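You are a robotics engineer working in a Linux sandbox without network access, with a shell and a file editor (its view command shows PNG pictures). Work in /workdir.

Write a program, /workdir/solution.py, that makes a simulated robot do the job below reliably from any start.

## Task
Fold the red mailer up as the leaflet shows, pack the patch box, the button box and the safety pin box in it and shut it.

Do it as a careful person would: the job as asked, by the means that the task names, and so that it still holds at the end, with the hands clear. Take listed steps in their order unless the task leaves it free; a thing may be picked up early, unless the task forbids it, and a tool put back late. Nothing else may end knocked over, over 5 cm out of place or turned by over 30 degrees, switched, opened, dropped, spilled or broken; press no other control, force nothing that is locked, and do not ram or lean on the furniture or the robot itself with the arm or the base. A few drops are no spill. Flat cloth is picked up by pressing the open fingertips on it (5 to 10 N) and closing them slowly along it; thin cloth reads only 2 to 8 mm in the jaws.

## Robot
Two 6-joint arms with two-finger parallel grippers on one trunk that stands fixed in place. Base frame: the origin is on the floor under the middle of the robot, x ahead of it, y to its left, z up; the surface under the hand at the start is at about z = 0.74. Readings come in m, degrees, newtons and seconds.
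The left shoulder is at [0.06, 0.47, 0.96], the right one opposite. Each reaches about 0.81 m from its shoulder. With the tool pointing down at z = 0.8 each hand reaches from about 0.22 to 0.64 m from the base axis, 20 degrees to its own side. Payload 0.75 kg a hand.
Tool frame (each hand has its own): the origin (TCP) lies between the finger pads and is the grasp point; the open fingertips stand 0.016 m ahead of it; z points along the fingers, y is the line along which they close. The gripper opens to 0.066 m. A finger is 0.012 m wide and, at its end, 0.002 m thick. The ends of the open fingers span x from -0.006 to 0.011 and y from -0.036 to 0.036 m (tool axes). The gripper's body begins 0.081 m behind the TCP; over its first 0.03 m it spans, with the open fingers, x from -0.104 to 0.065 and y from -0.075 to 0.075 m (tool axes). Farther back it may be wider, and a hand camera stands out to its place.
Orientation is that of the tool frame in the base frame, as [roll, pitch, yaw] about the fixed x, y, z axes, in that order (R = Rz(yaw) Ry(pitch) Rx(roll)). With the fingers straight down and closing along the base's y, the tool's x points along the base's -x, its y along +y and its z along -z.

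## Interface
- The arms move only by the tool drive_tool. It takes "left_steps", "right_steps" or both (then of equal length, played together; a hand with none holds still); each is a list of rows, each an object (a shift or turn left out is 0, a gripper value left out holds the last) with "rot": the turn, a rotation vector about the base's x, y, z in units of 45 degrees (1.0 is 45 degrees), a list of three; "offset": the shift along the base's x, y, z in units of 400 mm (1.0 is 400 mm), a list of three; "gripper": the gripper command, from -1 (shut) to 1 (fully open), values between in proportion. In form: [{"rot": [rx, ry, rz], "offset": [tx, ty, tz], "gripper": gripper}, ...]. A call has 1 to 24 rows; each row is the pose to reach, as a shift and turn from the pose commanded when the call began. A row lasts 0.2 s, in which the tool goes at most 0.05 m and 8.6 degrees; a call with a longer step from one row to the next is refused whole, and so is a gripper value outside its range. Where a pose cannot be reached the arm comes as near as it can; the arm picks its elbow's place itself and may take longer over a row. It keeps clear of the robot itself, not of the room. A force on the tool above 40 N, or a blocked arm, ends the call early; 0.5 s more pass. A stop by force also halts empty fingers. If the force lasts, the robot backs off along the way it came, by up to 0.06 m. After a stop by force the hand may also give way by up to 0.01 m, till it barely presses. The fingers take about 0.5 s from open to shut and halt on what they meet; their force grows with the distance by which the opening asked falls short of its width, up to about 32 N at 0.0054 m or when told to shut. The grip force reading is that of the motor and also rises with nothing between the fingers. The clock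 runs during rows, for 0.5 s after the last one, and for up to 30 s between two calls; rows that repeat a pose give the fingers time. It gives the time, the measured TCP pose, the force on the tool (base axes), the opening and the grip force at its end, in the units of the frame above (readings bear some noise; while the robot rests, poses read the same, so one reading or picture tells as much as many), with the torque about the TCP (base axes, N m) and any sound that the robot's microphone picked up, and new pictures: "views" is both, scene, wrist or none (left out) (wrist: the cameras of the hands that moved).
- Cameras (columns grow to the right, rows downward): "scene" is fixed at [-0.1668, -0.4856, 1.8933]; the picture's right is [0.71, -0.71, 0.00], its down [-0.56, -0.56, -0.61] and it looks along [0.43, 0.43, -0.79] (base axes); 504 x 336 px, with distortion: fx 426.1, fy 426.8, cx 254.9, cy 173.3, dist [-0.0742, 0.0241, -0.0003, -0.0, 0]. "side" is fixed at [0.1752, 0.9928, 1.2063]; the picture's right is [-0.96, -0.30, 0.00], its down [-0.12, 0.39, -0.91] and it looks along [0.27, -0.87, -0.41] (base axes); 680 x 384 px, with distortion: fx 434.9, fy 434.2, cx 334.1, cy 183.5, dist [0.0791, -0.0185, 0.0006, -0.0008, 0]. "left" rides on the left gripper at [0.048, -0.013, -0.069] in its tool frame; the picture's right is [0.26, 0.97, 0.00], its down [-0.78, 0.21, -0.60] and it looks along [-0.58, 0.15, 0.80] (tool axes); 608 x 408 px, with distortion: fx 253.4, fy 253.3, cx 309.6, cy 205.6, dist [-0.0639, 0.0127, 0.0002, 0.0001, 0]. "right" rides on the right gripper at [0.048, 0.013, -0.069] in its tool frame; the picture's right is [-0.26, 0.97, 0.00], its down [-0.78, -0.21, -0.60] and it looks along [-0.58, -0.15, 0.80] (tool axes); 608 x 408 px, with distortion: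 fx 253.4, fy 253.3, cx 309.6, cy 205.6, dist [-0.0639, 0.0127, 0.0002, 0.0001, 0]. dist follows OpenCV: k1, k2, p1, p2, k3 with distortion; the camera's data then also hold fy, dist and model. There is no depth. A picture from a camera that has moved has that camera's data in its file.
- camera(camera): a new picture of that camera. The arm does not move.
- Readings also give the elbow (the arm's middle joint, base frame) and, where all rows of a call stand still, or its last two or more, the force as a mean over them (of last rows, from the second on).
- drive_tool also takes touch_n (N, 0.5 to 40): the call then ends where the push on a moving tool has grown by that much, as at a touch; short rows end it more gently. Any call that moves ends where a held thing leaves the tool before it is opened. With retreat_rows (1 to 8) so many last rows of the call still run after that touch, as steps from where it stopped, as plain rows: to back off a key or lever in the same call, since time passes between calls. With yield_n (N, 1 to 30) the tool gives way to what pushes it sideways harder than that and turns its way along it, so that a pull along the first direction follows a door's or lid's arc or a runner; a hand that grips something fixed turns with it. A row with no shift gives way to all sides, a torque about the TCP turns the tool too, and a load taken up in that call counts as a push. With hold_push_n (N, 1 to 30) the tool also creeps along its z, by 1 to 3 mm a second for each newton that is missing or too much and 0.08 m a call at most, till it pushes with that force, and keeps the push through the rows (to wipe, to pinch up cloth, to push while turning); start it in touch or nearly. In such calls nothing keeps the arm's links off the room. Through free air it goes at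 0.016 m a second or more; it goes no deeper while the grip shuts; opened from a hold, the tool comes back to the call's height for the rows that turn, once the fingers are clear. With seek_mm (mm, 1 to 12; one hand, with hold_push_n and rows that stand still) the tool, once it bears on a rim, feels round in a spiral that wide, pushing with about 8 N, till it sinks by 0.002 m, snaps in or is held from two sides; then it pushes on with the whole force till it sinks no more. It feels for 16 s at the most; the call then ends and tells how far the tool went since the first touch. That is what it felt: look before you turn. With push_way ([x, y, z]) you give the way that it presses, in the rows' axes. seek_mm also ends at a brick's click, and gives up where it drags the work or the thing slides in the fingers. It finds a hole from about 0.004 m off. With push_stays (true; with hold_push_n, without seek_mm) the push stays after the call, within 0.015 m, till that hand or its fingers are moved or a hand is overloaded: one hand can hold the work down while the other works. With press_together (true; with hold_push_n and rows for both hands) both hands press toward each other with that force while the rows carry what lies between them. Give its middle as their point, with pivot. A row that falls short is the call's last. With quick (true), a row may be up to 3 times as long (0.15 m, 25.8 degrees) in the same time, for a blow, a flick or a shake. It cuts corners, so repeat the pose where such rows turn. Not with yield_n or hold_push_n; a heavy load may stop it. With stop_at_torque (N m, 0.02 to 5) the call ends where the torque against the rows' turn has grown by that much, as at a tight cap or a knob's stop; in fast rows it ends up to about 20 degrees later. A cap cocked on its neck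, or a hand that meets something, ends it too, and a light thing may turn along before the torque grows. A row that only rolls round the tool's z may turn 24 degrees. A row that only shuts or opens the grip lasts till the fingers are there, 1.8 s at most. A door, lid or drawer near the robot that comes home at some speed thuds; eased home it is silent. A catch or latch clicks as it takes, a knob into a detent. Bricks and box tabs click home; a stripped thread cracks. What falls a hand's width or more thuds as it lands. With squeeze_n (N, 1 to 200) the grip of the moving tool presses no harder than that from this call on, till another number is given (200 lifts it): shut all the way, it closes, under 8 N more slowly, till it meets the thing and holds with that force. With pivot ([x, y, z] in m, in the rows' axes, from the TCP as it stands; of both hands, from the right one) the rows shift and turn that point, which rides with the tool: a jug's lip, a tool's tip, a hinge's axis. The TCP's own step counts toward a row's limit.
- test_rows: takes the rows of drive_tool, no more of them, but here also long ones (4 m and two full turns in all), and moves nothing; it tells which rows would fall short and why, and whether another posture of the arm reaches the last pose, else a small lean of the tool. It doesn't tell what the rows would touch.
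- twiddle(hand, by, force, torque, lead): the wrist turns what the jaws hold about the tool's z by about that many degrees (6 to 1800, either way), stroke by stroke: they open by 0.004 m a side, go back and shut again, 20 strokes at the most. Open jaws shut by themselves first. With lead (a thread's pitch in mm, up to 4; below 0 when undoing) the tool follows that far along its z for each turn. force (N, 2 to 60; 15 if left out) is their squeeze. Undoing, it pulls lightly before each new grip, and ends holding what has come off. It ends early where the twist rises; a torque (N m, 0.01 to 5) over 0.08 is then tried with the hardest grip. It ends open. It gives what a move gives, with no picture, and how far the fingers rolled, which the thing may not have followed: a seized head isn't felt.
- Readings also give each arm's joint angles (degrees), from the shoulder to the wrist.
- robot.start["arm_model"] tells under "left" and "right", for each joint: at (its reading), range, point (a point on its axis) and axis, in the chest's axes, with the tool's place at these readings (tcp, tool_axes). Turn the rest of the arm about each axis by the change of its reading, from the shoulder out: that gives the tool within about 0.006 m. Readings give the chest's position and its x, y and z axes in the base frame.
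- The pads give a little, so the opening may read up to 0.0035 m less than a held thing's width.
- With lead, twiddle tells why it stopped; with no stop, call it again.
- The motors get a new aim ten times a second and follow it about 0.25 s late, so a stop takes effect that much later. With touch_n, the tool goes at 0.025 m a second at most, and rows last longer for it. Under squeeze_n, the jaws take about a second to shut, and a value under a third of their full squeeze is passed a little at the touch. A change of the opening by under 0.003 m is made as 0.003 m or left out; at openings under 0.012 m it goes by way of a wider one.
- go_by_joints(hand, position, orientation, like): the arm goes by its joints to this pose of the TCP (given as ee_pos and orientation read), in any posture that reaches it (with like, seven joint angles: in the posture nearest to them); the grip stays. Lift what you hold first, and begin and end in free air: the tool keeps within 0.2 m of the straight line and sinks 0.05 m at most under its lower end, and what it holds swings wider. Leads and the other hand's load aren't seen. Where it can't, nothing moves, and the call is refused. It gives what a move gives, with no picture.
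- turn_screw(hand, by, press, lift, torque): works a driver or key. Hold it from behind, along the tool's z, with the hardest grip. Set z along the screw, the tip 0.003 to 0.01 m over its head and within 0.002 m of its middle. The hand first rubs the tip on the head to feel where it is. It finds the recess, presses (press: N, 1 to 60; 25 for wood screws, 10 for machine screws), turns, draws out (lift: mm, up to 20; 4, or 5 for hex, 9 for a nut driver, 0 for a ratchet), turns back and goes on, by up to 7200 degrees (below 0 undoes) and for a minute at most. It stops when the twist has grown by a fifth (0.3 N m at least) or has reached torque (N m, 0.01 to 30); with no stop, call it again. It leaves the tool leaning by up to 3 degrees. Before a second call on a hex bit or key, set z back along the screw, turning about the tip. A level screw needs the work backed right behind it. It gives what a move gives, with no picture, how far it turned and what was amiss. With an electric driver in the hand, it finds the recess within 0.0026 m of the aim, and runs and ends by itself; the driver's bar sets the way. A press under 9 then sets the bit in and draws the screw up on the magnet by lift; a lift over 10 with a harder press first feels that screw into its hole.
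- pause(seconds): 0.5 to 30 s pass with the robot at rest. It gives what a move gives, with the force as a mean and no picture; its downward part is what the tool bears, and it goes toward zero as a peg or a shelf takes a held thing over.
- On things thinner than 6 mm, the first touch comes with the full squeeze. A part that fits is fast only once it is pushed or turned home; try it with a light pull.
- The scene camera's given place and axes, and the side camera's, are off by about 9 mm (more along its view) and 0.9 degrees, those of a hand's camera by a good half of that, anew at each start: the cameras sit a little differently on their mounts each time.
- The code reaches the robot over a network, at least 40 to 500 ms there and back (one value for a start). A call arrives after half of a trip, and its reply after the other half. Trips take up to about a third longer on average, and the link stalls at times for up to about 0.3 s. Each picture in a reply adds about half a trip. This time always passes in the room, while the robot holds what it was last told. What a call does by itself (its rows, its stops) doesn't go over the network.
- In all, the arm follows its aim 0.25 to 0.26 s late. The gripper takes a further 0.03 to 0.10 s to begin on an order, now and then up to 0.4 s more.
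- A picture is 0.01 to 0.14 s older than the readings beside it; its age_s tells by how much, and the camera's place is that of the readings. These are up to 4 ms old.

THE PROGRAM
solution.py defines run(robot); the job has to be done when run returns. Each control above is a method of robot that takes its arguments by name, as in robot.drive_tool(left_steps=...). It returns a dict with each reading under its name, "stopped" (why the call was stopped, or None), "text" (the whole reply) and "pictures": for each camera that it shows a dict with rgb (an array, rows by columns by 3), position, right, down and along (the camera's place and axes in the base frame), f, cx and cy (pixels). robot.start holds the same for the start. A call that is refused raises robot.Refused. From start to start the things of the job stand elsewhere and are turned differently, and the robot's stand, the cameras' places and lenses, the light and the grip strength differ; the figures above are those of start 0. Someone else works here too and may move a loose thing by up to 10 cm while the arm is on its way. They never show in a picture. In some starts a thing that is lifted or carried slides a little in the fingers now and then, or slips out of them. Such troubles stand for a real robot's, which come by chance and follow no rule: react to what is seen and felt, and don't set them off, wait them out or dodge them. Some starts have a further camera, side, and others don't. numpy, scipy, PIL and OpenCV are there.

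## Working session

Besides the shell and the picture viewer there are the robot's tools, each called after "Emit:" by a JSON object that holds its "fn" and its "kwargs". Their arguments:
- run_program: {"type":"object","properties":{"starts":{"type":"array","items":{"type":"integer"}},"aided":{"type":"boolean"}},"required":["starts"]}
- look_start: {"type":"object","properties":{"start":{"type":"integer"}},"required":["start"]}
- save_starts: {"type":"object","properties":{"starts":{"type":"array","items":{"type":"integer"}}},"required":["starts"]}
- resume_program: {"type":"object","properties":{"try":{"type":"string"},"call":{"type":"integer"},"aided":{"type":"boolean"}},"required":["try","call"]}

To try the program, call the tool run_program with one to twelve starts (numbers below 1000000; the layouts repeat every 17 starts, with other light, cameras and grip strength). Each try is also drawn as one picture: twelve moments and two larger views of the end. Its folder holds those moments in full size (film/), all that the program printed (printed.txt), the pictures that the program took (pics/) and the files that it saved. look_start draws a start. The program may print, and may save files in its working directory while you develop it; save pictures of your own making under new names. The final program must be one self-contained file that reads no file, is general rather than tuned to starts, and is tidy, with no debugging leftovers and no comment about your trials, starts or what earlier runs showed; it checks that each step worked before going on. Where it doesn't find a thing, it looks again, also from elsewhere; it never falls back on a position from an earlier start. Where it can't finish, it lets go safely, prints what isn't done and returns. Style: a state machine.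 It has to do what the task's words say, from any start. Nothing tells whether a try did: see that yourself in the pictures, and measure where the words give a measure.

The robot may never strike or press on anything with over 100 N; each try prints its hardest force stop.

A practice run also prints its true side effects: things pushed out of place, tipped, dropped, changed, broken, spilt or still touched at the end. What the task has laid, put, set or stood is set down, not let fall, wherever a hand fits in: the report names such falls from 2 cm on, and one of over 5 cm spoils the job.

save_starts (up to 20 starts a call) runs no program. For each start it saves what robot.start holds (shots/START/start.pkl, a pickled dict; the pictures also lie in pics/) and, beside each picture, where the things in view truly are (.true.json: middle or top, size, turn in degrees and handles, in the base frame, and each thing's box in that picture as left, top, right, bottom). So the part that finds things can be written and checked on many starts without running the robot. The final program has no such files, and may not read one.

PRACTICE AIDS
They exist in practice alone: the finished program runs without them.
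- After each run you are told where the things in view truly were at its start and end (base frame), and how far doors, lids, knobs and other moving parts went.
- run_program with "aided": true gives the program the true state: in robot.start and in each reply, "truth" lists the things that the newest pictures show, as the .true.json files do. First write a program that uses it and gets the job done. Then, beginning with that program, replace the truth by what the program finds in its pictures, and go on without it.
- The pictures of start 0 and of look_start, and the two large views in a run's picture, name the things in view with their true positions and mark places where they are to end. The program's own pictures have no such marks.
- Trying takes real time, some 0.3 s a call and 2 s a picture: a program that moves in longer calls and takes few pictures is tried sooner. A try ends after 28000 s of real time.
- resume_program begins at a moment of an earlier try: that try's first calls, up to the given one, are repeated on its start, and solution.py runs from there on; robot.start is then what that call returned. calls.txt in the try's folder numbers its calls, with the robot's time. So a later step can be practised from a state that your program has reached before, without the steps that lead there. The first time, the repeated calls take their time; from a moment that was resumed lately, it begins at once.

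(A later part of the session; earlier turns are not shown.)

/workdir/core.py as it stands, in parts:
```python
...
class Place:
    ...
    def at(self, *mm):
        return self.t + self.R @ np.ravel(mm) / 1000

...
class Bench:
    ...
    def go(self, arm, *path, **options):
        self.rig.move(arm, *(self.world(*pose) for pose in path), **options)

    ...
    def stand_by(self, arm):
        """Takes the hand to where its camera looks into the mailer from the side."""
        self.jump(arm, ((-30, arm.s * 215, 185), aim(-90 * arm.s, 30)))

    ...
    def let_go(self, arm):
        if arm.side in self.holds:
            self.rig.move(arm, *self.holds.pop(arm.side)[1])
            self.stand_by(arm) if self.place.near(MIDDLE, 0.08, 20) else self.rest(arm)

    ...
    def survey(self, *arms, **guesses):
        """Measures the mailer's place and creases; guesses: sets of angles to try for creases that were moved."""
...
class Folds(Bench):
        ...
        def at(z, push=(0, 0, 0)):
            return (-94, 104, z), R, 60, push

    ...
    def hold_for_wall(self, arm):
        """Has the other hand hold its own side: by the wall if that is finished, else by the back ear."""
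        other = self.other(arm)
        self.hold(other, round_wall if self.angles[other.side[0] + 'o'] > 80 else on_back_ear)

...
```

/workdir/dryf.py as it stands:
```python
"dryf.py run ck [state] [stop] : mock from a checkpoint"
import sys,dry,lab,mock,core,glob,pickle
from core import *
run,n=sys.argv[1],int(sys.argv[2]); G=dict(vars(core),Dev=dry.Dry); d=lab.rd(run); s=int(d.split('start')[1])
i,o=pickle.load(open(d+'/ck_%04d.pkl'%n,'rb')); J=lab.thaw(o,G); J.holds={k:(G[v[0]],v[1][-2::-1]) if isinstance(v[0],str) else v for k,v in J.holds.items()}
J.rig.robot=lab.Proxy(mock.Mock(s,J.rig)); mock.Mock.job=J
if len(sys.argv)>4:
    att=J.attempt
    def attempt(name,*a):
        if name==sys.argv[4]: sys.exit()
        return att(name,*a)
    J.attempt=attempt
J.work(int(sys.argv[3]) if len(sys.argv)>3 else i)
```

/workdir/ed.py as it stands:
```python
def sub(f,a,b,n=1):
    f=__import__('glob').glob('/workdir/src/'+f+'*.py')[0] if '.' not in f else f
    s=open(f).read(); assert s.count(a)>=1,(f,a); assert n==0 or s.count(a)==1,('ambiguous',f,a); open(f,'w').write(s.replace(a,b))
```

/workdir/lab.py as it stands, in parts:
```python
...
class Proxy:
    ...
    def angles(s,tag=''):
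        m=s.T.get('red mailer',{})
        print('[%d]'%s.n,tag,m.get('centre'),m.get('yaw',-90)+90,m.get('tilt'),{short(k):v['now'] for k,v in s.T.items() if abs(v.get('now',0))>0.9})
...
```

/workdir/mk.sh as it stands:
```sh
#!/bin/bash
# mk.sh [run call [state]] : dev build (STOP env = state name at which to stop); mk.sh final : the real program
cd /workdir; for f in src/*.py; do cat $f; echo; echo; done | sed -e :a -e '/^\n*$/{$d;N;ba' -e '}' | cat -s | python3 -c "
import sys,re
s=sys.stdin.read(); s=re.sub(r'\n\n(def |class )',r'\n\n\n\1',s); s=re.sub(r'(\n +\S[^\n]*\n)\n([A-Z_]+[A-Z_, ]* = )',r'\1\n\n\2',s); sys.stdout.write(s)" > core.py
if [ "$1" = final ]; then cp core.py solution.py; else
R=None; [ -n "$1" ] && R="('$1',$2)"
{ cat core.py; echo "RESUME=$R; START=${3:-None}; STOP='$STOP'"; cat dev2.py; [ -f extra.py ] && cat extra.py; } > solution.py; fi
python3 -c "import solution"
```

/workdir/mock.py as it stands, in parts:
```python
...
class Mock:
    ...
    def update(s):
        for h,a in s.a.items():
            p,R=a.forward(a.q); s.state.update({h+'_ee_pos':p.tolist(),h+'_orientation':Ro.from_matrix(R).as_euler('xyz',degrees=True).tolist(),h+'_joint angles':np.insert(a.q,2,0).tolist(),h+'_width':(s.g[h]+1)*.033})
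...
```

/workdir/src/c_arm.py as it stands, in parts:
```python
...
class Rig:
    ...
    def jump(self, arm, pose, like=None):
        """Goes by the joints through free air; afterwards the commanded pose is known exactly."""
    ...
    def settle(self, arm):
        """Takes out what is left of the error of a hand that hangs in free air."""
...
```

```bash
cd /workdir && cat src/f_boxes.py; cat src/b2_models.py
```

```text
STATIONS = [Place(*v) for v in ((0.44, 0.165, 29), (0.43, 0.17, 30), (0.43, 0.18, 33))]
SEARCH = ((0.42, -0.06), (0.45, -0.25), (0.3, -0.2), (0.36, 0.06))
GAP = (0.004, 0.0095)
ROW = {'patch box': 52, 'button box': -55}


class Boxes(Bench):
    """The steps that move the three boxes, all with the right hand."""

    def clear(self, poses, gap=0.01, angles=None, place=None):
        """Whether the open hand stays this far off the mailer in these poses."""
        P = np.vstack([p + HAND_POINTS @ R.T for p, R, *_ in poses])
        return gap_to_mailer(P, place or self.place, angles or self.angles) > gap

    def look_over(self, target, swing):
        """Pictures of this part of the table from the right hand and the fixed camera."""
        pose = self.gaze(self.right, target, swing, 8, 0, 0.3)
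        if pose is None or not self.clear([pose]):
            return []
        self.rig.jump(self.right, pose)
        views = self.rig.look(self.right, self.scene)
        self.free |= bare_table(views[0])
        return views

    def look_for(self, box):
        """Searches for a box, first where it was last seen."""
        targets = ([] if box.centre is None else [box.centre]) + [A([x, y, TABLE]) for x, y in SEARCH]
        for swing, target in itertools.product((40, -30), targets):
            self.rest(self.right)
            if box.find(self.look_over(target, swing)):
                return
        raise Trouble(f'the {box.name} cannot be found')

    def find_boxes(self):
        views = [view for x, y in SEARCH[:3] for view in self.look_over(A([x, y, TABLE]), 40)]
        for box in self.cartons:
            if not box.find(views):
                self.look_for(box)
            self.free |= box.covers(CELLS, (0.012, 0.012))
        self.free = cv2.morphologyEx(self.free.astype('uint8'), cv2.MORPH_CLOSE, np.ones((3, 3))) > 0
        self.station = self.choose_station()
        return True

    def choose_station(self):
        """Where the front and back walls are folded: the first place at which the blank's far half has room."""
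        room = clearance(self.free)

        def margin(place):
            P = RIM @ place.R.T + place.t
            return min(cells(room, P[P[:, 0] > 0.45]).min(), 0.018)

        return max(STATIONS, key=margin)

    def packing_axes(self, place):
        return place.R @ aim(0, 10, 180)

    def packing_grasp(self, box, gap=0.0, angles=None, place=None):
        """Axes with which the hand can take a box and carry it into the mailer, or None."""
        place = place or self.place
        goal = place.at(0, 0, 100), self.packing_axes(place)
        for azimuth in sorted((wrap(box.yaw), wrap(box.yaw + 180)), key=lambda a: abs(a + 40)):
            R = aim(azimuth, 10, 180)
            poses = [(box.centre + EZ * up, R) for up in (-0.003, 0.04)]
            if abs(azimuth) < 165 and self.right.reaches(poses + [goal]) and self.clear(poses, gap, angles, place):
                return R
        return None

    def spots(self, box):
        """The box in all places that keep out of the folding's way and from which it can be packed, the best first."""
        X, Y, _ = np.moveaxis(MIDDLE.local(CELLS), -1, 0)
        taken = ~self.free | ((abs(X) < 72) & (Y > -300)) | under_mailer(self.station.local(CELLS) / 1000, margin=0.015)
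        room, found = clearance(~taken), []
        for x, y, yaw in itertools.product(np.arange(0.24, 0.61, 0.01), np.arange(-0.37, -0.15, 0.008), (0, -90)):
            spot = copy.copy(box)
            spot.centre, spot.yaw = A([x, y, TABLE + box.size[2] / 2]), yaw
            spare = cells(room, spot.footprint()).min()
            if spare > 0.007 and self.packing_grasp(spot, 0.015, TRAY, MIDDLE) is not None:
                found.append((math.hypot(x - 0.5, y + 0.27) - 3 * min(spare, 0.02), spot))
        return [spot for _, spot in sorted(found, key=lambda pair: pair[0])]

    def plan_parking(self, waiting):
        """The place for the first of these boxes that leaves room for the rest, or None."""
        def apart(spots, other):
            return [(spot, P) for spot, P in spots if not other.covers(P, GAP).any()]

        def first(choices):
            return next((spot for spot, _ in choices[0]
                         if len(choices) == 1 or first([apart(spots, spot) for spots in choices[1:]])), None)

        choices = [[(spot, spot.footprint(GAP)) for spot in self.spots(box)] for box in waiting]
        for i, other in itertools.product(range(len(waiting)), self.cartons):
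            if other not in waiting[:i + 1]:
                choices[i] = apart(choices[i], other)
        return first(choices)

    def hover(self, box, choose):
        """Brings the open hand over a box and makes sure of its place; choose() gives the hand's axes."""
        arm, sure = self.right, False
        for _ in range(5):
            R, thought = choose(), box.centre
            if R is None:
                return None
            self.rig.jump(arm, (thought + EZ * 0.07, R))
            self.rig.move(arm, (thought + EZ * 0.04, R, OPEN))
            views = self.rig.look(arm)
            seen = box.fit(views, box.centre, box.yaw) or box.find(views)
            if not (seen or sure):
                self.look_for(box)
            near = np.linalg.norm(box.centre - thought) < 0.012
            if near and (seen or sure):
                return choose()
            sure = near
        return None

    def pick(self, box, R):
        """Takes the box by its long sides and lifts it a little."""
        arm, at = self.right, box.centre - EZ * 0.003
        self.rig.move(arm, (at + EZ * 0.018, R, box.size[1] + 0.014))
        self.rig.settle(arm)
        self.rig.move(arm, (at, R, None), step=0.006, touch_n=16)
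        self.rig.move(arm, *[(at, R, 0)] * 3, squeeze_n=10)
        if not self.has(box):
            self.back_off(arm)
            return False
        self.carried = box
        self.rig.move(arm, (at + EZ * 0.028, R, 0), step=0.012, carrying=True)
        return True

    def has(self, box):
        return self.pinches(self.right, box.size[1] * 1000 - 5, box.size[1] * 1000 + 3)

    def set_down(self, box, centre, R, spare):
        """Lowers the carried box to this place and opens the fingers by the spare width."""
        arm = self.right
        p, axes = arm.tip()
        yaw = math.degrees(math.atan2(axes[1, 1], axes[0, 1])) - 90
        if box.fit(self.rig.look(arm), p + EZ * 0.003, yaw, held=True):
            centre = centre - R[:, 0] * (axes[:, 0] @ (box.centre - p - EZ * 0.003)) * [1, 1, 0]
        if not self.has(box):
            raise Stopped(arm, f'the {box.name} has slipped out')
        at = centre - EZ * 0.0035
        self.rig.move(arm, (A([*at[:2], p[2]]), R, 0), (at + EZ * 0.018, R, 0), step=0.02, carrying=True)
        self.rig.settle(arm)
        self.rig.move(arm, (at, R, 0), step=0.005, carrying=True)
        self.carried = None
        self.rig.move(arm, *[(at, R, box.size[1] + spare)] * 2, squeeze_n=200)
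        self.rig.move(arm, (at + EZ * 0.02, R, None), (A([*at[:2], max(p[2], TABLE + 0.05)]), R, None), step=0.015)
        box.centre, box.yaw, box.pitch = centre, math.degrees(math.atan2(R[1, 1], R[0, 1])) - 90, 0

    def slide(self, box, R, centre, yaw, offset=(0, 0, 0), height=0.05):
        """Presses on top of a box with the fingertips and slides it to the given place."""
        arm, top = self.right, offset + EZ * (box.size[2] / 2 + 0.0049 * abs(R[2, 0]))
        turn = rz(wrap(yaw - box.yaw, 180))
        start, end = (box.centre + top, R, 0.016), (centre + turn @ top, turn @ R, 0.016)
        self.rig.move(arm, (start[0] + EZ * height, *start[1:]), (start[0] + EZ * 0.006, *start[1:]))
        self.rig.settle(arm)
        self.rig.move(arm, start, (*start, -EZ * 8), (*end, -EZ * 8), end, (end[0] + EZ * 0.01, *end[1:]), step=0.005)
        self.rig.move(arm, (end[0] + EZ * height, end[1], OPEN))
        box.centre, box.yaw = centre, yaw

    def draw_near(self, box):
        """Slides a box that lies too far off toward the right shoulder."""
        toward = unit((box.centre - self.right.shoulder) * [1, 1, 0])
        azimuth = math.degrees(math.atan2(toward[1], toward[0]))
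        R = self.hover(box, lambda: next((R for R in (aim(azimuth, tilt) for tilt in (25, 35, 45))
                                          if self.right.reaches([(box.centre + EZ * up, R) for up in (0, 0.07)])), None))
        if R is None:
            raise Trouble(f'the {box.name} is out of reach')
        self.slide(box, R, box.centre - toward * 0.06, box.yaw)

    def park(self, box):
        """Sets a box aside, out of the way of the folding."""
        arm, waiting = self.right, [box] + [b for b in self.cartons if b is not box and b.name not in self.parked]
        spot = self.plan_parking(waiting)
        if spot is None:
            raise Trouble('there is no room to set the boxes aside')
        centre, yaw = spot.centre, spot.yaw

        def ways():
            for tilt, azimuth, end in itertools.product((10, -10, 22, -22, -32), (box.yaw, box.yaw + 180), (yaw, yaw + 180)):
                poses = [(box.centre + EZ * up, aim(azimuth, tilt, 180)) for up in (0.07, -0.003)]
                if abs(wrap(end - azimuth)) < 150 and arm.reaches(poses + [(centre, aim(end, tilt, 180))]):
                    yield poses[0][1], aim(end, tilt, 180)
            yield None, None

        if self.hover(box, lambda: next(ways())[0]) is None:
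            self.draw_near(box)
            return False
        R, final = next(ways())
        if not self.pick(box, R):
            return False
        self.rig.move(arm, (centre + EZ * 0.025, final, 0), carrying=True)
        self.set_down(box, centre, final, 0.012)
        self.parked.add(box.name)
        return box.fit(self.rig.look(arm), box.centre, box.yaw)

    def corners(self, box):
        """The least and the greatest X and Y of a box in the mailer's frame."""
        P = self.place.local(box.footprint())[:, :2]
        return P.min(0), P.max(0)

    def look_inside(self, box):
        """Measures the mailer and a box that has been put into it."""
        self.go(self.right, ((-5, self.place.local(box.centre)[1] / 2, 110), aim(0, 10, 180), 66))
        self.survey(self.right)
        views = self.rig.look(self.right)
        return box.fit(views, box.centre, box.yaw) or box.find(views, CARD)

    def pack(self, box):
        """Carries a box round the lid's wing and sets it down in the mailer, as far to its side as the fingers allow."""
        arm = self.right
        self.hold(self.left, on_wall)
        if box.name in ROW:
            y = np.clip(ROW[box.name], -27, 18)
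        else:
            y = (self.corners(self.cartons[0])[0][1] + self.corners(self.cartons[1])[1][1]) / 2
        x, R = self.place.local(box.centre)[0], aim(0, 10, 180)
        self.jump(arm, ((-20, -260, 120), R))
        self.go(arm, ((x, -265, 90), R, 66))
        grasp = self.hover(box, lambda: self.packing_grasp(box))
        if grasp is None or not self.pick(box, grasp):
            return False
        self.go(arm, ((x, -250, 35), R), ((-5, -240, 35), R), ((-5, -150, 100), R), ((0, y, 100), R), carrying=True)
        self.set_down(box, self.place.at(3, y, 11), self.packing_axes(self.place), 0.012 if box.name in ROW else 0.005)
        return self.look_inside(box)

    def stow(self, box):
        """Slides a packed box to its place in the row, clear of where the lid's flaps come down."""
        side = np.sign(ROW.get(box.name, 0))
        y = ROW.get(box.name, self.place.local(box.centre)[1])
        low, high = self.corners(box)
        if low[0] > -50 and max(high[1], -low[1]) < 81.5 and abs((low + high)[1] / 2 - y) < 3:
            self.go(self.right, ((-20, -260, 120), aim(0, 10, 180), 66))
            return True
        self.slide(box, self.place.R @ aim(30 * side, 18, 180), self.place.at(3, y, 11), self.place.yaw,
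                   self.place.R @ A([0, -0.008 * side, 0]), 0.08)
        self.look_inside(box)
        return False
def fit_shape(views, shape, x, slack, reaches):
    """Fits the parameters x of a jointed shape to its edges in several pictures, which may each be a little off.

    Gives the parameters, their spread, and for each edge point that was sought its part and if it was hit."""
    start, x, size = A(x, float), A(x, float), len(x)
    views = [copy.copy(view) for view in views]
    slack = np.concatenate([slack, *(np.repeat(view.slack, 3) for view in views)])
    gone = np.zeros(len(slack))
    for reach in reaches:
        Rs, ts = shape.frames(x)
        nudged = [shape.frames(x + e * 1e-4) for e in np.eye(size)]
        dR, dt = A([R - Rs for R, _ in nudged]) / 1e-4, A([t - ts for _, t in nudged]) / 1e-4
        rows, misses, parts, seen = [np.zeros((0, len(slack)))], [[]], [[]], [np.zeros(0, bool)]
        for i, view in enumerate(views):
            pixels = int(np.clip(view.K[0, 0] * reach / np.linalg.norm(ts[0] - view.t), 3, 45))
            for rate, part, P, along, outward in shape.edges(view, Rs, ts):
                if len(P) == 0:
                    continue
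                Q = (P - view.t) @ view.R
                uv, n = view.normals(Q, along @ view.R, outward @ view.R)
                found, good = find_edges(view, uv, n, pixels, rate)
                G = view.gradients(Q, n)
                local = np.einsum('nj,njk->nk', P - ts[part], Rs[part])
                J = np.zeros((len(P), len(slack)))
                J[:, :size] = np.einsum('nj,mnj->nm', G @ view.R.T,
                                        np.einsum('mnjk,nk->mnj', dR[:, part], local) + dt[:, part])
                J[:, size + 6 * i:size + 6 * i + 6] = -np.hstack([G, np.cross(Q, G)])
                rows.append(J[good])
                misses.append(np.sum((found - uv) * n, 1)[good])
                parts.append(part)
                seen.append(good)
        J, miss, step = np.vstack(rows), np.concatenate(misses), np.zeros(len(slack))
        for _ in range(8):
            left = miss - J @ step
            scale = max(0.6, 1.5 * np.median(abs(left))) if len(left) else 1
            weight = 1 / (1 + (left / scale) ** 2) ** 2 / (2 * scale) ** 2
            info = J.T @ (J * weight[:, None]) + np.diag(slack ** -2.0)
            step = np.linalg.solve(info, J.T @ (weight * miss) - gone / slack ** 2)
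        gone += step
        x = start + gone[:size]
        for view, v in zip(views, step[size:].reshape(-1, 6)):
            view.t, view.R = view.t + view.R @ v[:3], view.R @ rotm(v[3:])
    hit = np.concatenate(seen)
    hit[hit.copy()] = abs(miss - J @ step) < 1.2
    return x, np.sqrt(np.diag(np.linalg.inv(info)))[:size], np.concatenate(parts).astype(int), hit


class Mailer:
    """The mailer as a jointed shape; its parameters are x, y, yaw and the angles of all creases."""

    names = list(PANELS)
    hulls = [cv2.convexHull(p[3].astype('float32'))[:, 0].astype(float) for p in PANELS.values()]
    part, points, normals, creased = outline_points()

    def frames(self, x):
        place, frames = Place(*x[:3]), panel_frames(dict(zip(self.names[1:], x[3:]))).values()
        return A([place.R @ R for R, _ in frames]), A([place.t + place.R @ (t + R[:, 2] * CARD / 2) for R, t in frames])

    def depth(self, eye, rays, Rs, ts):
        """How far along each ray the first panel lies."""
        first = np.full(len(rays), np.inf)
        for hull, R, t in zip(self.hulls, Rs, ts):
            origin, way = (eye - t) @ R, rays @ R
            far = -origin[2] / (way[:, 2] + 1e-12)
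            out = (np.roll(hull, -1, 0) - hull)[:, ::-1] * [1, -1]
            within = np.all((origin[:2] + way[:, :2] * far[:, None]) @ out.T < np.sum(out * hull, 1), 1)
            first = np.where(within & (far > 0), np.minimum(first, far), first)
        return first

    def edges(self, view, Rs, ts):
        """The edges in view: those with no card behind them, and cut edges that show as lines on card."""
        R = Rs[self.part]
        P = np.einsum('njk,nk->nj', R, self.points) + ts[self.part]
        out, up = np.einsum('njk,nk->nj', R, self.normals), R[:, :, 2]
        along, ray, far = np.cross(up, out), P - view.t, np.linalg.norm(P - view.t, axis=1)
        across = np.cross(along, ray)
        across *= (np.sign(np.sum(across * out, 1)) / np.linalg.norm(across, axis=1))[:, None]
        pixel, band = far / view.K[0, 0], CARD * abs(np.sum(across * up, 1))
        facing = (np.sum(ray * out, 1) < 0) & ~self.creased
        inner, here, close, outer = (self.depth(view.t, ray + across * (gap + k * pixel)[:, None], Rs, ts) * far - far
                                     for gap, k in ((0, -3), (-0.0002, 0), (0.0006, 0), (CARD / 2, 2.5)))
        outer = np.minimum(close, outer)
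        shown = (here > -0.003) & np.isfinite(inner) & view.sees(P)
        rim = shown & np.isinf(outer)
        line = shown & facing & (outer > 0.008) & ~rim & (band > 0.5 * pixel) & (band < 6.5 * pixel)
        edge = P + across * np.where(self.creased, CARD / 2, band * np.where(facing, -0.1, 0.5))[:, None]
        return [(card_on_light, self.part[rim], edge[rim], along[rim], across[rim]),
                (cut_on_card, self.part[line], P[line], along[line], across[line])]


def fit_mailer(views, place, angles, loose, far=0.012):
    """The mailer's place and crease angles as the pictures show them; loose: how far each angle may be off."""
    shape = Mailer()
    creases = shape.names[1:]
    x, spread, part, hit = fit_shape(
        views, shape, [place.x, place.y, place.yaw] + [angles.get(k, 0) for k in creases],
        [far, far, far * 300] + [loose.get(k, 0.7) for k in creases], (far, far * 0.6, 0.005, 0.003, 0.002))
    return dict(place=Place(*x[:3]), angles=dict(zip(creases, x[3:])), spread=dict(zip(creases, spread[3:])),
                vague=max(spread[0], spread[1], spread[2] / 500), hits=int(hit.sum()), sought=len(hit),
                share={k: (int(hit[part == i].sum()), int((part == i).sum())) for i, k in enumerate(shape.names)})


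class Carton:
    """One of the small boxes as a shape; its parameters are its place, its yaw and its pitch."""

    def __init__(self, name, size, paint):
        self.name, self.size, self.paint = name, A(size) / 1000, paint
        self.centre, self.yaw, self.pitch = None, 0.0, 0.0

    def frames(self, x):
        return A([rz(x[3]) @ rot(EY, x[4])]), A([x[:3]])

    def edges(self, view, Rs, ts):
        """The edges of its silhouette."""
        eye, half, found = (view.t - ts[0]) @ Rs[0], self.size / 2, []
        for i, j, k in ((0, 1, 2), (1, 2, 0), (2, 0, 1)):
            for a, b in ((1, 1), (1, -1), (-1, 1), (-1, -1)):
                if (a * eye[j] > half[j]) != (b * eye[k] > half[k]):
                    out = a * np.eye(3)[j] + b * np.eye(3)[k]
                    for s in np.arange(0.003 - half[i], half[i] - 0.002, 0.003):
                        found.append((out * half + s * np.eye(3)[i], np.eye(3)[i], out))
        P, along, out = (A(column) @ Rs[0].T for column in zip(*found))
        seen = view.sees(P + ts[0])
        return [(self.on_ground, np.zeros(seen.sum(), int), P[seen] + ts[0], along[seen], out[seen])]

    def on_ground(self, c):
        """Rates each step of the profiles c as a change from this box to the table or to card."""
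        own = self.paint(c)
        ground, inside = (is_table(c) | is_card(c)) & ~own, own | is_white(c)
        ok = (inside[:, :-14] | inside[:, 2:-12] | inside[:, 4:-10]) & ground[:, 12:-2] & ground[:, 14:]
        tint = c / (c.sum(2, keepdims=True) + 12)
        score = np.where(ok, abs(tint[:, 5:-9] - tint[:, 9:-5]).sum(2), -9)
        beyond = tint[np.arange(len(c)), score.argmax(1) + 13]
        return score, 500 * abs(tint - beyond[:, None]).sum(2)

    def footprint(self, margin=(0, 0)):
        """Points that cover its outline from above."""
        x, y = self.size[:2] / 2 + margin
        grid = np.stack(np.meshgrid(np.linspace(-x, x, 9), np.linspace(-y, y, 5), [0]), -1).reshape(-1, 3)
        return self.centre + grid @ rz(self.yaw).T

    def covers(self, P, margin=(0, 0)):
        """Which of the points lie over or under it."""
        return np.all(abs((P - self.centre) @ rz(self.yaw))[..., :2] < self.size[:2] / 2 + margin, -1)

    def fit(self, views, centre, yaw, far=0.008, held=False):
        """Takes the pose that the pictures show near the given one, if they show the box there."""
        x, spread, _, hit = fit_shape(views, self, [*centre, yaw, self.pitch if held else 0],
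                                      [far, far, far if held else 0.002, 8, 10 if held else 0.3],
                                      (far, far * 0.6, 0.003, 0.002))
        if hit.sum() < (20 if held else 30) or max(spread[:2]) > 0.003:
            return False
        self.centre, self.yaw, self.pitch = x[:3], x[3], x[4]
        return True

    def find(self, views, height=0.0):
        """Searches the pictures for it, lying flat at this height over the table."""
        top = TABLE + height + self.size[2]
        own, other = np.zeros((2, *GRID.shape[:2]), 'float32')
        for view in views:
            c = from_above(view, top)
            paint = self.paint(c)
            own += paint
            other += 0.5 * is_white(c) - ((is_table(c) | is_card(c)) & ~paint)
        half = self.size[:2] / 2
        for _ in range(3):
            score, centre, yaw = best_match(own + other, lambda P: np.where(
                np.all(abs(P) < half, -1), 1, -0.5 * np.all(abs(P) < half + 0.012, -1)), 0.07, range(0, 180, 6),
                cv2.blur(own, (9, 9)) > 0.15)
            if centre is None:
                break
            if self.fit(views, [*centre, top - self.size[2] / 2], yaw):
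                return True
            own[np.linalg.norm(GRID - centre, axis=2) < 0.05] = 0
        return False


def from_above(view, height=TABLE):
    """The colours that a picture shows on a level plane, cell by cell; black where it does not see."""
    P = CELLS + EZ * (height - TABLE)
    steep = view.t[2] - height > 0.4 * np.linalg.norm(P - view.t, axis=2)
    return view.sample(view.project(P)) * (view.sees(P) & steep)[..., None]


def best_match(evidence, template, radius, yaws, allowed=True):
    """The score, the place and the yaw at which a template agrees best with the evidence on the grid."""
    span = np.arange(-round(radius / CELL), round(radius / CELL) + 1) * CELL
    P, best = np.stack(np.meshgrid(span, span, indexing='ij'), -1), (0, None, None)
    for yaw in yaws:
        kernel = template(P @ rz(yaw)[:2, :2]).astype('float32')
        score = cv2.filter2D(evidence.astype('float32'), -1, kernel, borderType=cv2.BORDER_CONSTANT) * allowed
        if score.max() > best[0]:
            best = score.max(), GRID[np.unravel_index(score.argmax(), score.shape)], yaw
    return best


def under_mailer(P, names=PANELS, margin=0.0):
    """Which of the points, given in metres in the mailer's frame, lie on these panels of the flat blank."""
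    within = np.zeros(P.shape[:-1], bool)
    for name, hull in zip(Mailer.names, Mailer.hulls):
        if name in names:
            out = A([unit(d) for d in np.roll(hull, -1, 0) - hull])[:, ::-1] * [1, -1]
            within |= np.all(P[..., :2] @ out.T < np.sum(out * hull, 1) + margin, -1)
    return within


def gap_to_mailer(P, place, angles):
    """How near the points come to any panel."""
    P, gap = place.local(P) / 1000, np.inf
    for hull, (R, t) in zip(Mailer.hulls, panel_frames(angles).values()):
        Q, out = (P - t) @ R, A([unit(d) for d in np.roll(hull, -1, 0) - hull])[:, ::-1] * [1, -1]
        beside = (Q[:, :2] @ out.T - np.sum(out * hull, 1)).max(1)
        gap = min(gap, np.hypot(np.maximum(beside, 0), Q[:, 2] - CARD / 2).min() - CARD / 2)
    return gap


def find_blank(views):
    """Searches the pictures for the flat blank."""
    evidence = sum(is_card(c) * 1.0 - is_table(c) for c in map(from_above, views))
    score, centre, yaw = best_match(evidence, lambda P: under_mailer(P, margin=0.001), 0.33, range(-180, 180, 4))
    return Place(*centre, yaw) if score * CELL ** 2 > 0.04 else None


def bare_table(view):
    """The cells of the grid in which a picture shows the table's own colour."""
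    c = cv2.blur(from_above(view), (2, 2))
    tint, green = c / (c.sum(2, keepdims=True) + 1e-6) - 1 / 3, is_table(c)
    if green.sum() < 500:
        return green & False
    usual = np.median(tint[green], 0)
    return green & (np.linalg.norm(tint - usual, axis=2) < 0.55 * np.linalg.norm(usual))


def cells(grid, P):
    """The values of a grid at these points."""
    i, j = np.moveaxis(np.round((P[..., :2] - GRID[0, 0]) / CELL).astype(int), -1, 0)
    return grid[np.clip(i, 0, grid.shape[0] - 1), np.clip(j, 0, grid.shape[1] - 1)]


def clearance(free):
    """How far each cell of a grid lies from the nearest one that is not free."""
    return cv2.distanceTransform(free.astype('uint8'), cv2.DIST_L2, 5) * CELL


def make_cartons():
    return [Carton('patch box', (95, 52, 16), is_yellow), Carton('button box', (70, 46, 16), is_blue),
            Carton('safety pin box', (60, 40, 16), is_green)]
```

```bash
cd /workdir && cat runs/058_start10/out.txt | cut -c1-220 | head -70; cat lg.py; cat lab.py
```

```text
recal 0.67
[355] t=619 #18 raise the right wall
   [361] survey (0.376 0.003 -1) err 1.1 1.6 -0.4 h656/1188 v0.7 front=91/90 back=85/85 lid=-12/-11
   [370] width 1.9
   [372] width 1.8
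   [379] survey (0.377 0.005 -0) err 1.6 1.6 -0.4 h629/1115 v0.7 front=86/85 back=83/83 lid=-12/-11 ro=45/45 ri=3/1
[379] t=669 #19 roll the right wall
   [390] width 8.3
   [397] survey (0.377 0.006 0) err 0.4 1.8 -0.7 h261/566 v1.4 front=86/85 back=83/83 lid=-11/-11 ro=90/90 rt=80/76 ri=100/103
[397] t=704 #20 lock the right wall
   [403] heard: click, click
   [408] survey (0.377 0.006 0) err 2.6 3.2 -0.6 h332/791 v1.2 front=89/88 back=83/83 lid=-11/-11 ro=83/90 rt=90/84 ri=90/96
[408] t=721 #21 raise the left wall
   [414] survey (0.377 0.006 -0) err 1.3 0.9 -0.4 h667/1131 v0.7 front=89/88 back=84/83 lid=-12/-11 ro=83/90 rt=90/84 ri=90/96
   [425] width 1.9
   [427] width 1.8
   [434] survey (0.375 0.002 -0) err 0.3 1.7 -0.5 h629/987 v0.6 front=88/87 back=88/88 lid=-11/-12 lo=46/46 li=1/1 ro=83/90 rt=90/84 ri=90/96
[434] t=772 #22 roll the left wall
   [444] width 8.3
   [446] heard: click, click
   [451] survey (0.374 0.001 -1) err 0.6 2.1 -0.8 h341/571 v0.8 front=89/89 back=88/88 lid=-11/-12 lo=91/90 lt=81/81 li=101/99 ro=83/90 rt=90/85 ri=90/96
[451] t=803 #23 lock the left wall
   [459] survey (0.374 0.000 -1) err 0.4 1.0 -0.3 h371/758 v1.0 front=89/89 back=88/89 lid=-10/-12 lo=89/90 lt=90/90 li=90/89 ro=83/90 ri=90/95
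   FAILED lock the left wall front=89 back=89 lid=-12 lfe=90 lbe=90 lo=90 lt=90 li=89 rfe=90 rbe=90 ro=90 rt=85 ri=95
[459] t=816 #22 roll the left wall
   [462] stopped: stopped in row 3 (left hand): the force on the tool passed its limit at 43 N (the readings are from after the stop); the commanded pose is n
Stopped while trying to roll the left wall: stopped in row 3 (left hand): the force on the tool passed its limit at 43 N (the readings are from after the stop); the commanded pose is now the measured one
   FAILED roll the left wall front=89 back=89 lid=-12 lfe=90 lbe=90 lo=90 lt=90 li=89 rfe=90 rbe=90 ro=90 rt=85 ri=96
[465] t=827 #22 roll the left wall
   [466] stopped: stopped (left hand): the force on the tool passed its limit at 40 N (the readings are from after the stop); the commanded pose is now the me
   [468] stopped: stopped in row 5 (left hand): the force on the tool passed its limit at 43 N (the readings are from after the stop); the commanded pose is n
Stopped while trying to roll the left wall: stopped in row 5 (left hand): the force on the tool passed its limit at 43 N (the readings are from after the stop); the commanded pose is now the measured one
   FAILED roll the left wall front=89 back=89 lid=-12 lfe=90 lbe=90 lo=90 lt=90 li=89 rfe=90 rbe=90 ro=90 rt=83 ri=97
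[471] t=837 #22 roll the left wall
   [472] stopped: stopped (left hand): the force on the tool passed its limit at 40 N (the readings are from after the stop); the commanded pose is now the me
   [474] stopped: stopped in row 6 (left hand): the force on the tool passed its limit at 48 N (the readings are from after the stop); the commanded pose is n
Stopped while trying to roll the left wall: stopped in row 6 (left hand): the force on the tool passed its limit at 48 N (the readings are from after the stop); the commanded pose is now the measured one
   FAILED roll the left wall front=89 back=89 lid=-12 lfe=90 lbe=90 lo=90 lt=90 li=89 rfe=90 rbe=90 ro=90 rt=80 ri=100
[477] t=848 #22 roll the left wall
   [478] stopped: stopped (left hand): the force on the tool passed its limit at 40 N (the readings are from after the stop); the commanded pose is now the me
   [480] stopped: stopped in row 6 (left hand): the force on the tool passed its limit at 41 N (the readings are from after the stop); the commanded pose is n
Stopped while trying to roll the left wall: stopped in row 6 (left hand): the force on the tool passed its limit at 41 N (the readings are from after the stop); the commanded pose is now the measured one
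   FAILED roll the left wall front=89 back=89 lid=-12 lfe=90 lbe=90 lo=90 lt=90 li=89 rfe=90 rbe=90 ro=90 rt=79 ri=101
Gave up: could not roll the left wall. Not done: roll the left wall, lock the left wall, pack the patch box, stow the patch box, pack the button box, stow the button box, pack the safety pin box, stow the safety pin box,
real time 408 s
"lg.py run a b : calls a..b of a run with truth angles"
import sys,pickle,glob,numpy as np,lab
L=pickle.load(open(lab.rd(sys.argv[1])+'/log.pkl','rb')); a,b=int(sys.argv[2]),int(sys.argv[3])
for e in L:
    if a<=e['n']<=b:
        r=e['r']; kw=e['kw']; h='left' if 'left_steps' in kw or kw.get('hand')=='left' else 'right' if 'right_steps' in kw or kw.get('hand')=='right' else None
        s='%d %s t=%s'%(e['n'],e['name'][:5],r.get('time_s'))
        if h: s+=' %s%s'%(h[0],len(kw.get(h+'_steps',[])) or '')
        for k in ('left','right'):
            if k+'_width' in r and (h in (k,None) or len(sys.argv)>4): s+=' %s w%.1f F%s'%(k[0].upper(),r[k+'_width']*1e3,np.round(r[k+'_contact_force']).astype(int))
        T={t['name'].replace('red mailer ',''):t for t in r.get('truth') or []}
        if 'red mailer' in T: m=T['red mailer']; s+=' @%s %s t%s'%(np.round(np.array(m['centre'])*1e3).astype(int),m['yaw']+90,m['tilt'])
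        s+=' '+' '.join('%s=%.0f'%(lab.short(k),v['now']) for k,v in T.items() if abs(v.get('now',0))>1.5)
        print(s, r.get('stopped') or '')
"dev harness: logging robot proxy, truth, checkpoints"
import pickle, contextlib, glob, time, traceback, numpy as np
np.set_printoptions(precision=1,suppress=True,linewidth=170)
DRY=False
class Proxy:
    def __init__(s,robot,n0=0):
        s._r=robot; s.start=robot.start; s.Refused=robot.Refused; s.n=n0; s.log=[]; s.T={}; s.ALL={}; s.time=0; s.note('start',{},robot.start)
    def note(s,name,kw,r):
        if r.get('truth'): s.T={t['name'].replace('red mailer ',''):t for t in r['truth']}; s.ALL.update(s.T)
        s.time=r.get('time_s',s.time)
        s.log.append(dict(n=s.n,name=name,kw=kw,r={k:v for k,v in r.items() if k!='pictures'}))
        if r.get('stopped'): print('   [%d] stopped:'%s.n,r['stopped'][:140])
        for l in r.get('text','').split('\n'):
            if 'short by' in l or 'sound' in l or 'heard' in l: print('   [%d]'%s.n,l[:200])
    def __getattr__(s,name):
        if name.startswith('_'): raise AttributeError(name)
        def f(**kw):
            s.n+=1; r=getattr(s._r,name)(**kw); s.note(name,kw,r); return r
        return f
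    def angles(s,tag=''):
        m=s.T.get('red mailer',{})
        print('[%d]'%s.n,tag,m.get('centre'),m.get('yaw',-90)+90,m.get('tilt'),{short(k):v['now'] for k,v in s.T.items() if abs(v.get('now',0))>0.9})
def short(k):
    k=k.replace(' wall','').replace('lid wing','wing'); w=k.split()
    return k if len(w)==1 else ''.join(x[0] for x in w)
def save(job,name):
    rig=getattr(job,'rig',job); r=rig.robot; rig.robot=None
    import copy
    pickle.dump((r.n,freeze(job)),open(f'ck_{name}.pkl','wb')); rig.robot=r; print('CHECKPOINT',name,'call',r.n)
def freeze(o,memo=None):
    memo={} if memo is None else memo
    if id(o) in memo: return memo[id(o)]
    if type(o).__name__=='function': return {'__fn':o.__name__}
    if isinstance(o,dict): return {k:freeze(v,memo) for k,v in o.items()}
    if isinstance(o,(list,tuple)): return type(o)(freeze(v,memo) for v in o)
    if hasattr(o,'__dict__') and not callable(o):
        d=memo[id(o)]={'__cls':type(o).__name__}; d.update({k:freeze(v,memo) for k,v in o.__dict__.items()}); return d
    return o
def thaw(o,G,memo=None):
    memo={} if memo is None else memo
    if id(o) in memo: return memo[id(o)]
    if isinstance(o,dict):
        if '__fn' in o: return G[o['__fn']]
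        if '__cls' in o:
            x=memo[id(o)]=object.__new__(G[o['__cls']]); x.__dict__.update({k:thaw(v,G,memo) for k,v in o.items() if k!='__cls'}); return x
        return {k:thaw(v,G,memo) for k,v in o.items()}
    if isinstance(o,(list,tuple)): return type(o)(thaw(v,G,memo) for v in o)
    return o
def load(run,name,P,G):
    n,o=pickle.load(open(glob.glob(f'/workdir/runs/{run}/ck_{name}.pkl')[0],'rb')); job=thaw(o,G); rig=getattr(job,'rig',job); rig.robot=P
    for a in rig.arms:
        if not hasattr(a,'push'): a.push=np.zeros(3)
    if P is not None: P.n=n
    return job
def main(robot,body):
    with open('out.txt','w',buffering=1) as f, contextlib.redirect_stdout(f):
        P=Proxy(robot); t=time.time()
        try: body(P)
        except Exception: traceback.print_exc(file=f)
        finally: pickle.dump(P.log,open('log.pkl','wb')); print('real time %.0f s'%(time.time()-t))
def save2(job,n,i):
    if DRY: return
    r=job.rig.robot; job.rig.robot=None
    try: pickle.dump((i,freeze(job)),open('ck_%04d.pkl'%n,'wb'))
    finally: job.rig.robot=r
def load2(run,n,P,G):
    i,o=pickle.load(open(rd(run)+'/ck_%04d.pkl'%n,'rb')); job=thaw(o,G); job.rig.robot=P; P.n=n
    return job,i
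def rd(spec):
    "run folder from '48' or '48.3'"
    r,_,s=str(spec).partition('.'); return glob.glob('/workdir/runs/%03d_start%s'%(int(r),s or '*'))[0]
```

```bash
cd /workdir && cat ed.py && python3 - <<'EOF'
from ed import sub
sub('e_','''        for hand in self.rig.arms:
            self.let_go(hand)
        self.survey(arm, other)
''','''        self.rig.clicks = 0
        for hand in self.rig.arms:
            self.let_go(hand)
        self.survey(arm, other)
''')
sub('e_','''        s, (outer, top, inner) = arm.s, (arm.side[0] + k for k in 'oti')
        self.hold_for_wall(arm)

        def sweep''','''        s, (outer, top, inner) = arm.s, (arm.side[0] + k for k in 'oti')
        if self.rolled(arm):
            return True
        self.hold_for_wall(arm)

        def sweep''')
sub('e_','''        return rolled and self.angles[outer] > 82
''','''        return self.rolled(arm)

    def rolled(self, arm):
        outer, top, inner = (self.angles[arm.side[0] + k] for k in 'oti')
        return outer > 75 and top + inner > 155
''')
sub('e_','''        clicks = self.rig.clicks
        self.jump(arm, at(120))
        self.go(arm, at(120), at(84))
        self.rig.settle(arm)
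        self.go(arm, at(76), at(75, 22), step=0.004)
        self.go(arm, at(76), at(120), step=0.012)
        self.stand_by(arm)
        self.survey(arm, **{outer: (90, 50), top: (90, 47), inner: (90, 64)})
        return self.angles[outer] > 82 and self.rig.clicks > clicks
''','''        self.jump(arm, at(120))
        for force in (22, 25):
            self.go(arm, at(120), at(84))
            self.rig.settle(arm)
            self.go(arm, at(76), at(75, force), step=0.004)
            self.go(arm, at(76), at(120), step=0.012)
            if self.rig.clicks:
                break
        self.stand_by(arm)
        self.survey(arm, **{outer: (90, 50), top: (90, 47), inner: (90, 64)})
        if not self.rolled(arm):
            return False
        self.angles.update({outer: 90, top: 90, inner: 90})
        return True
''')
sub('g_','''        for box in (patch, button, pins):
''','''        table += [('press the right wall home', self.lock_side_wall, [R], None)]
        for box in (patch, button, pins):
''')
EOF
./mk.sh 58 459 24 && python3 dryf.py 58 459 24 2>&1 | tail -50
```

```text
def sub(f,a,b,n=1):
    f=__import__('glob').glob('/workdir/src/'+f+'*.py')[0] if '.' not in f else f
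    s=open(f).read(); assert s.count(a)>=1,(f,a); assert n==0 or s.count(a)==1,('ambiguous',f,a); open(f,'w').write(s.replace(a,b))
press the right wall home
pack the patch box
      ~ jump R.q7=161
      ~ drive R.q7=160
      ~ drive R.q7=160
      ~ drive hands=19
      ~ drive hands=16
      ~ drive hands=21
stow the patch box
      ~ drive hands=21
stow the patch box
pack the button box
stow the button box
      ~ drive R.rail:front=0 R.d405:front=0
stow the button box
pack the safety pin box
stow the safety pin box
fold the tuck flap
fold the right wing
      ~ drive R.rail:rw=0
fold the left wing
      ~ drive L.rail:lw=0
shut the lid
      ~ drive L.rail:tuck=3
      ~ drive L.rail:lw=0
```

```bash
cd /workdir && cat dry.py dryf.py dry1.py; cat mock.py | head -120
```

```text
"dry.py start [x y yaw] : the whole job on the kinematic mock"
import sys,pickle,numpy as np,lab,lib0,mock,chk,core
from core import *
lab.DRY=True
def free_map(s):
    S=pickle.load(open(f'shots/{s}/start.pkl','rb')); T=lib0.truth(s); m=T['red mailer']; pl=Place(*m['centre'][:2],m['yaw']+90); V={k:View(p) for k,p in S['pictures'].items()}; p0=find_blank([V['scene'],V['left'],V['right']]); free=np.zeros(GRID.shape[:2],bool)
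    for k in ('left','scene'):
        f=fit_blank(V[k],p0); V[k].R=pl.R@f['R'].T; V[k].t=pl.t-V[k].R@f['t']; free|=bare_table(V[k])
    # fill the table rectangle on the near right, which the start pictures show badly
    G=GRID; free|=(G[...,0]>pl.x-.148)&(G[...,0]<.6)&(G[...,1]>pl.y-.648)&(G[...,1]<.1)
    return free|under_mailer(pl.local(np.dstack([GRID,GRID[...,0]*0]))/1000,margin=.008)
class Dry(Job):
    station_given=None; start=0
    def take_sights(self,counts):
        for a in self.rig.arms: self.rest(a)
        if self.place is None:
            T=lib0.truth(self.start); m=T['red mailer']; self.place=Place(*m['centre'][:2],m['yaw']+90); self.free=free_map(self.start)
            for b in self.cartons: b.centre,b.yaw=A(T[b.name]['centre']),T[b.name]['yaw']
        n=[]
        for arm,c in zip(self.rig.arms,counts):
            ps=[self.gaze(arm,self.place.at(20,arm.s*50,0),*w) for w in SIGHTS[:c]]; n.append(sum(p is not None for p in ps))
            for p in ps:
                if p: self.rig.jump(arm,p)
            self.rest(arm)
        if n!=list(counts): print('   sights',n)
        return True
    def survey(self,*arms,**g): self.angles.update({k:v[0] for k,v in g.items()})
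    def pinches(self,*a): return True
    def choose_station(self):
        st=self.station_given or super().choose_station(); print('   station',st.x,st.y,st.yaw); return st
    def attempt(self,name,step,args):
        if self.loud: print(name)
        mock.Mock.tag=name; self.rig.clicks=9; ok=super().attempt(name,step,args)
        if 'aside' in name: print('   ',name,args[0].centre*1000,round(wrap(args[0].yaw,180)),ok)
        return ok
    loud=True
    def look_inside(self,b): super().look_inside(b); return True
Rig.look=lambda s,*e:[View(s.robot.start['pictures']['scene'])]*len(e)
Carton.fit=lambda s,v,c,y,far=0,held=False:not held; Carton.find=lambda s,*a:True
core.bare_table=lambda v:False
def make(s,station=None):
    P=lab.Proxy(mock.Mock(s)); J=Dry(P); J.start=s; J.station_given=station; mock.Mock.job=J; return J
if __name__=='__main__':
    a=sys.argv; J=make(int(a[1]),Place(*map(float,a[2:5])) if len(a)>4 else None); J.work(); print('sim time %.0f calls %d'%(J.rig.robot._r.time,J.rig.robot.n))
    pickle.dump(mock.Mock.low,open('v/low.pkl','wb'))
"dryf.py run ck [state] [stop] : mock from a checkpoint"
import sys,dry,lab,mock,core,glob,pickle
from core import *
run,n=sys.argv[1],int(sys.argv[2]); G=dict(vars(core),Dev=dry.Dry); d=lab.rd(run); s=int(d.split('start')[1])
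i,o=pickle.load(open(d+'/ck_%04d.pkl'%n,'rb')); J=lab.thaw(o,G); J.holds={k:(G[v[0]],v[1][-2::-1]) if isinstance(v[0],str) else v for k,v in J.holds.items()}
J.rig.robot=lab.Proxy(mock.Mock(s,J.rig)); mock.Mock.job=J
if len(sys.argv)>4:
    att=J.attempt
    def attempt(name,*a):
        if name==sys.argv[4]: sys.exit()
        return att(name,*a)
    J.attempt=attempt
J.work(int(sys.argv[3]) if len(sys.argv)>3 else i)
"dry1.py start x y yaw : mock from the drag to the shift"
import sys,dry,mock
from core import *
a=sys.argv; J=dry.make(int(a[1]),Place(*map(float,a[2:5]))); J.take_sights((0,0)); J.station=J.station_given; att=J.attempt
def attempt(name,*a):
    if 'ear' in name: sys.exit()
    return att(name,*a)
J.attempt=attempt; J.work(5)
"kinematic stand-in for offline path checks (no physics, no pictures); prints tight spots per call"
import pickle, numpy as np, core, lib0, chk, cv2
from scipy.spatial.transform import Rotation as Ro
class Mock:
    class Refused(Exception): pass
    job=None; quiet=False; shots=[]; low=[]; tag=''
    def __init__(s,start=0,rig=None):
        s.start=pickle.load(open(f'/workdir/shots/{start}/start.pkl','rb')); s.start['truth']=list(lib0.truth(start).values())
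        s.a={h:core.Arm(h,s.start) for h in ('left','right')}; s.state={k:v for k,v in s.start.items() if k not in('arm_model',)}; s.g={'left':1,'right':1}; s.time=0; s.said=None
        if rig:
            for a in rig.arms: s.a[a.side].command=a.command; s.a[a.side].q=a.q.copy(); s.g[a.side]=a.grip/.033-1
            s.update()
    def update(s):
        for h,a in s.a.items():
            p,R=a.forward(a.q); s.state.update({h+'_ee_pos':p.tolist(),h+'_orientation':Ro.from_matrix(R).as_euler('xyz',degrees=True).tolist(),h+'_joint angles':np.insert(a.q,2,0).tolist(),h+'_width':(s.g[h]+1)*.033})
    def now(s): return [a.q.copy() for a in s.a.values()],[(g+1)*.033 for g in s.g.values()]
    def check(s,trace,tag):
        j=Mock.job
        if j is None or Mock.quiet or j.place is None: return
        for qs,ws in trace[::3] if 'right' in Mock.tag else []:
            P=np.vstack(list(chk.cloud(j.rig.arms[1],qs[1],ws[1]).values())); Mock.low.append((Mock.tag,P[P[:,2]<.77]))
        worst={}
        for qs,ws in trace[::-1][::4]:
            for k,v in chk.state(j.rig.arms,qs,ws,j.place,j.angles).items(): worst[k]=min(v,worst.get(k,1e9))
        mv=[h for i,h in enumerate('LR') if np.ptp([t[0][i] for t in trace],axis=0).max()>.5]
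        out=[f'{k}={v:.0f}' for k,v in worst.items() if (k[0] in mv or k=='hands') and (v<((8 if tag=='jump' else -1) if '.f' in k else 8) if ':' in k else v<(25 if k=='hands' else 12))]
        for i,h in enumerate('LR'):
            Q=np.array([t[0][i] for t in trace])
            if np.ptp(Q,axis=0).max()>.5:
                if Q[:,1].max()>64: out.append(f'{h}.q2={Q[:,1].max():.0f}')
                if abs(Q[:,4]).min()<15: out.append(f'{h}.q6={abs(Q[:,4]).min():.0f}')
                if abs(Q[:,5]).max()>160: out.append(f'{h}.q7={abs(Q[:,5]).max():.0f}')
                if abs(Q[:,3]).max()>120: out.append(f'{h}.q5={abs(Q[:,3]).max():.0f}')
        if out and out!=s.said: print('      ~',tag,' '.join(out))
        s.said=out
    def snap(s):
        j=Mock.job; Mock.shots.append(chk.draw(j.rig.arms,*s.now(),j.place,j.angles)); S=Mock.shots+[Mock.shots[0]*0]*(len(Mock.shots)%1); cv2.imwrite('/workdir/v/a.png',np.vstack(S))
    def drive_tool(s,**kw):
        c0={h:a.command for h,a in s.a.items()}; trace=[s.now()]; n=len(kw.get('left_steps') or kw.get('right_steps')); s.time+=n*.2+.8
        for i in range(n):
            for h,a in s.a.items():
                if not kw.get(h+'_steps'): continue
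                p0,R0=c0[h]; row=kw[h+'_steps'][i]
                a.command=(p0+np.array(row['offset'])*.4,core.rotm(np.array(row['rot'])*np.pi/4)@R0); q=a.inverse(*a.command,a.q); s.g[h]=row['gripper']
                if q is None or np.any(q<a.limits[:,0]) or np.any(q>a.limits[:,1]): print('MOCK: out of reach',h,q); continue
                if abs(q-a.q).max()>25: print('MOCK: jump',h,a.q,q)
                G=a.loads(q); q=q+core.SAG_PER_LOAD*G; pl=core.PLAY+core.PLAY_PER_LOAD*abs(G); a.q=np.clip(a.q,q-pl,q+pl)
            trace.append(s.now())
        s.check(trace,'drive'); s.update(); return dict(s.state)
    def go_by_joints(s,hand,position,orientation,like=None):
        a=s.a[hand]; a.command=(np.array(position),Ro.from_euler('xyz',orientation,degrees=True).as_matrix()); q=a.inverse(*a.command,np.delete(np.array(like),2)); q0=a.q; trace=[]; s.time+=3
        G=a.loads(q); q=q+core.SAG_PER_LOAD*G; pl=core.PLAY+core.PLAY_PER_LOAD*abs(G); q=np.clip(q0,q-pl,q+pl)
        for t in np.linspace(0,1,31): a.q=q0+(q-q0)*t; trace.append(s.now())
        s.check(trace,'jump'); s.update(); return dict(s.state)
    def camera(s,camera): return dict(s.state)
    def pause(s,seconds): return dict(s.state)
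```

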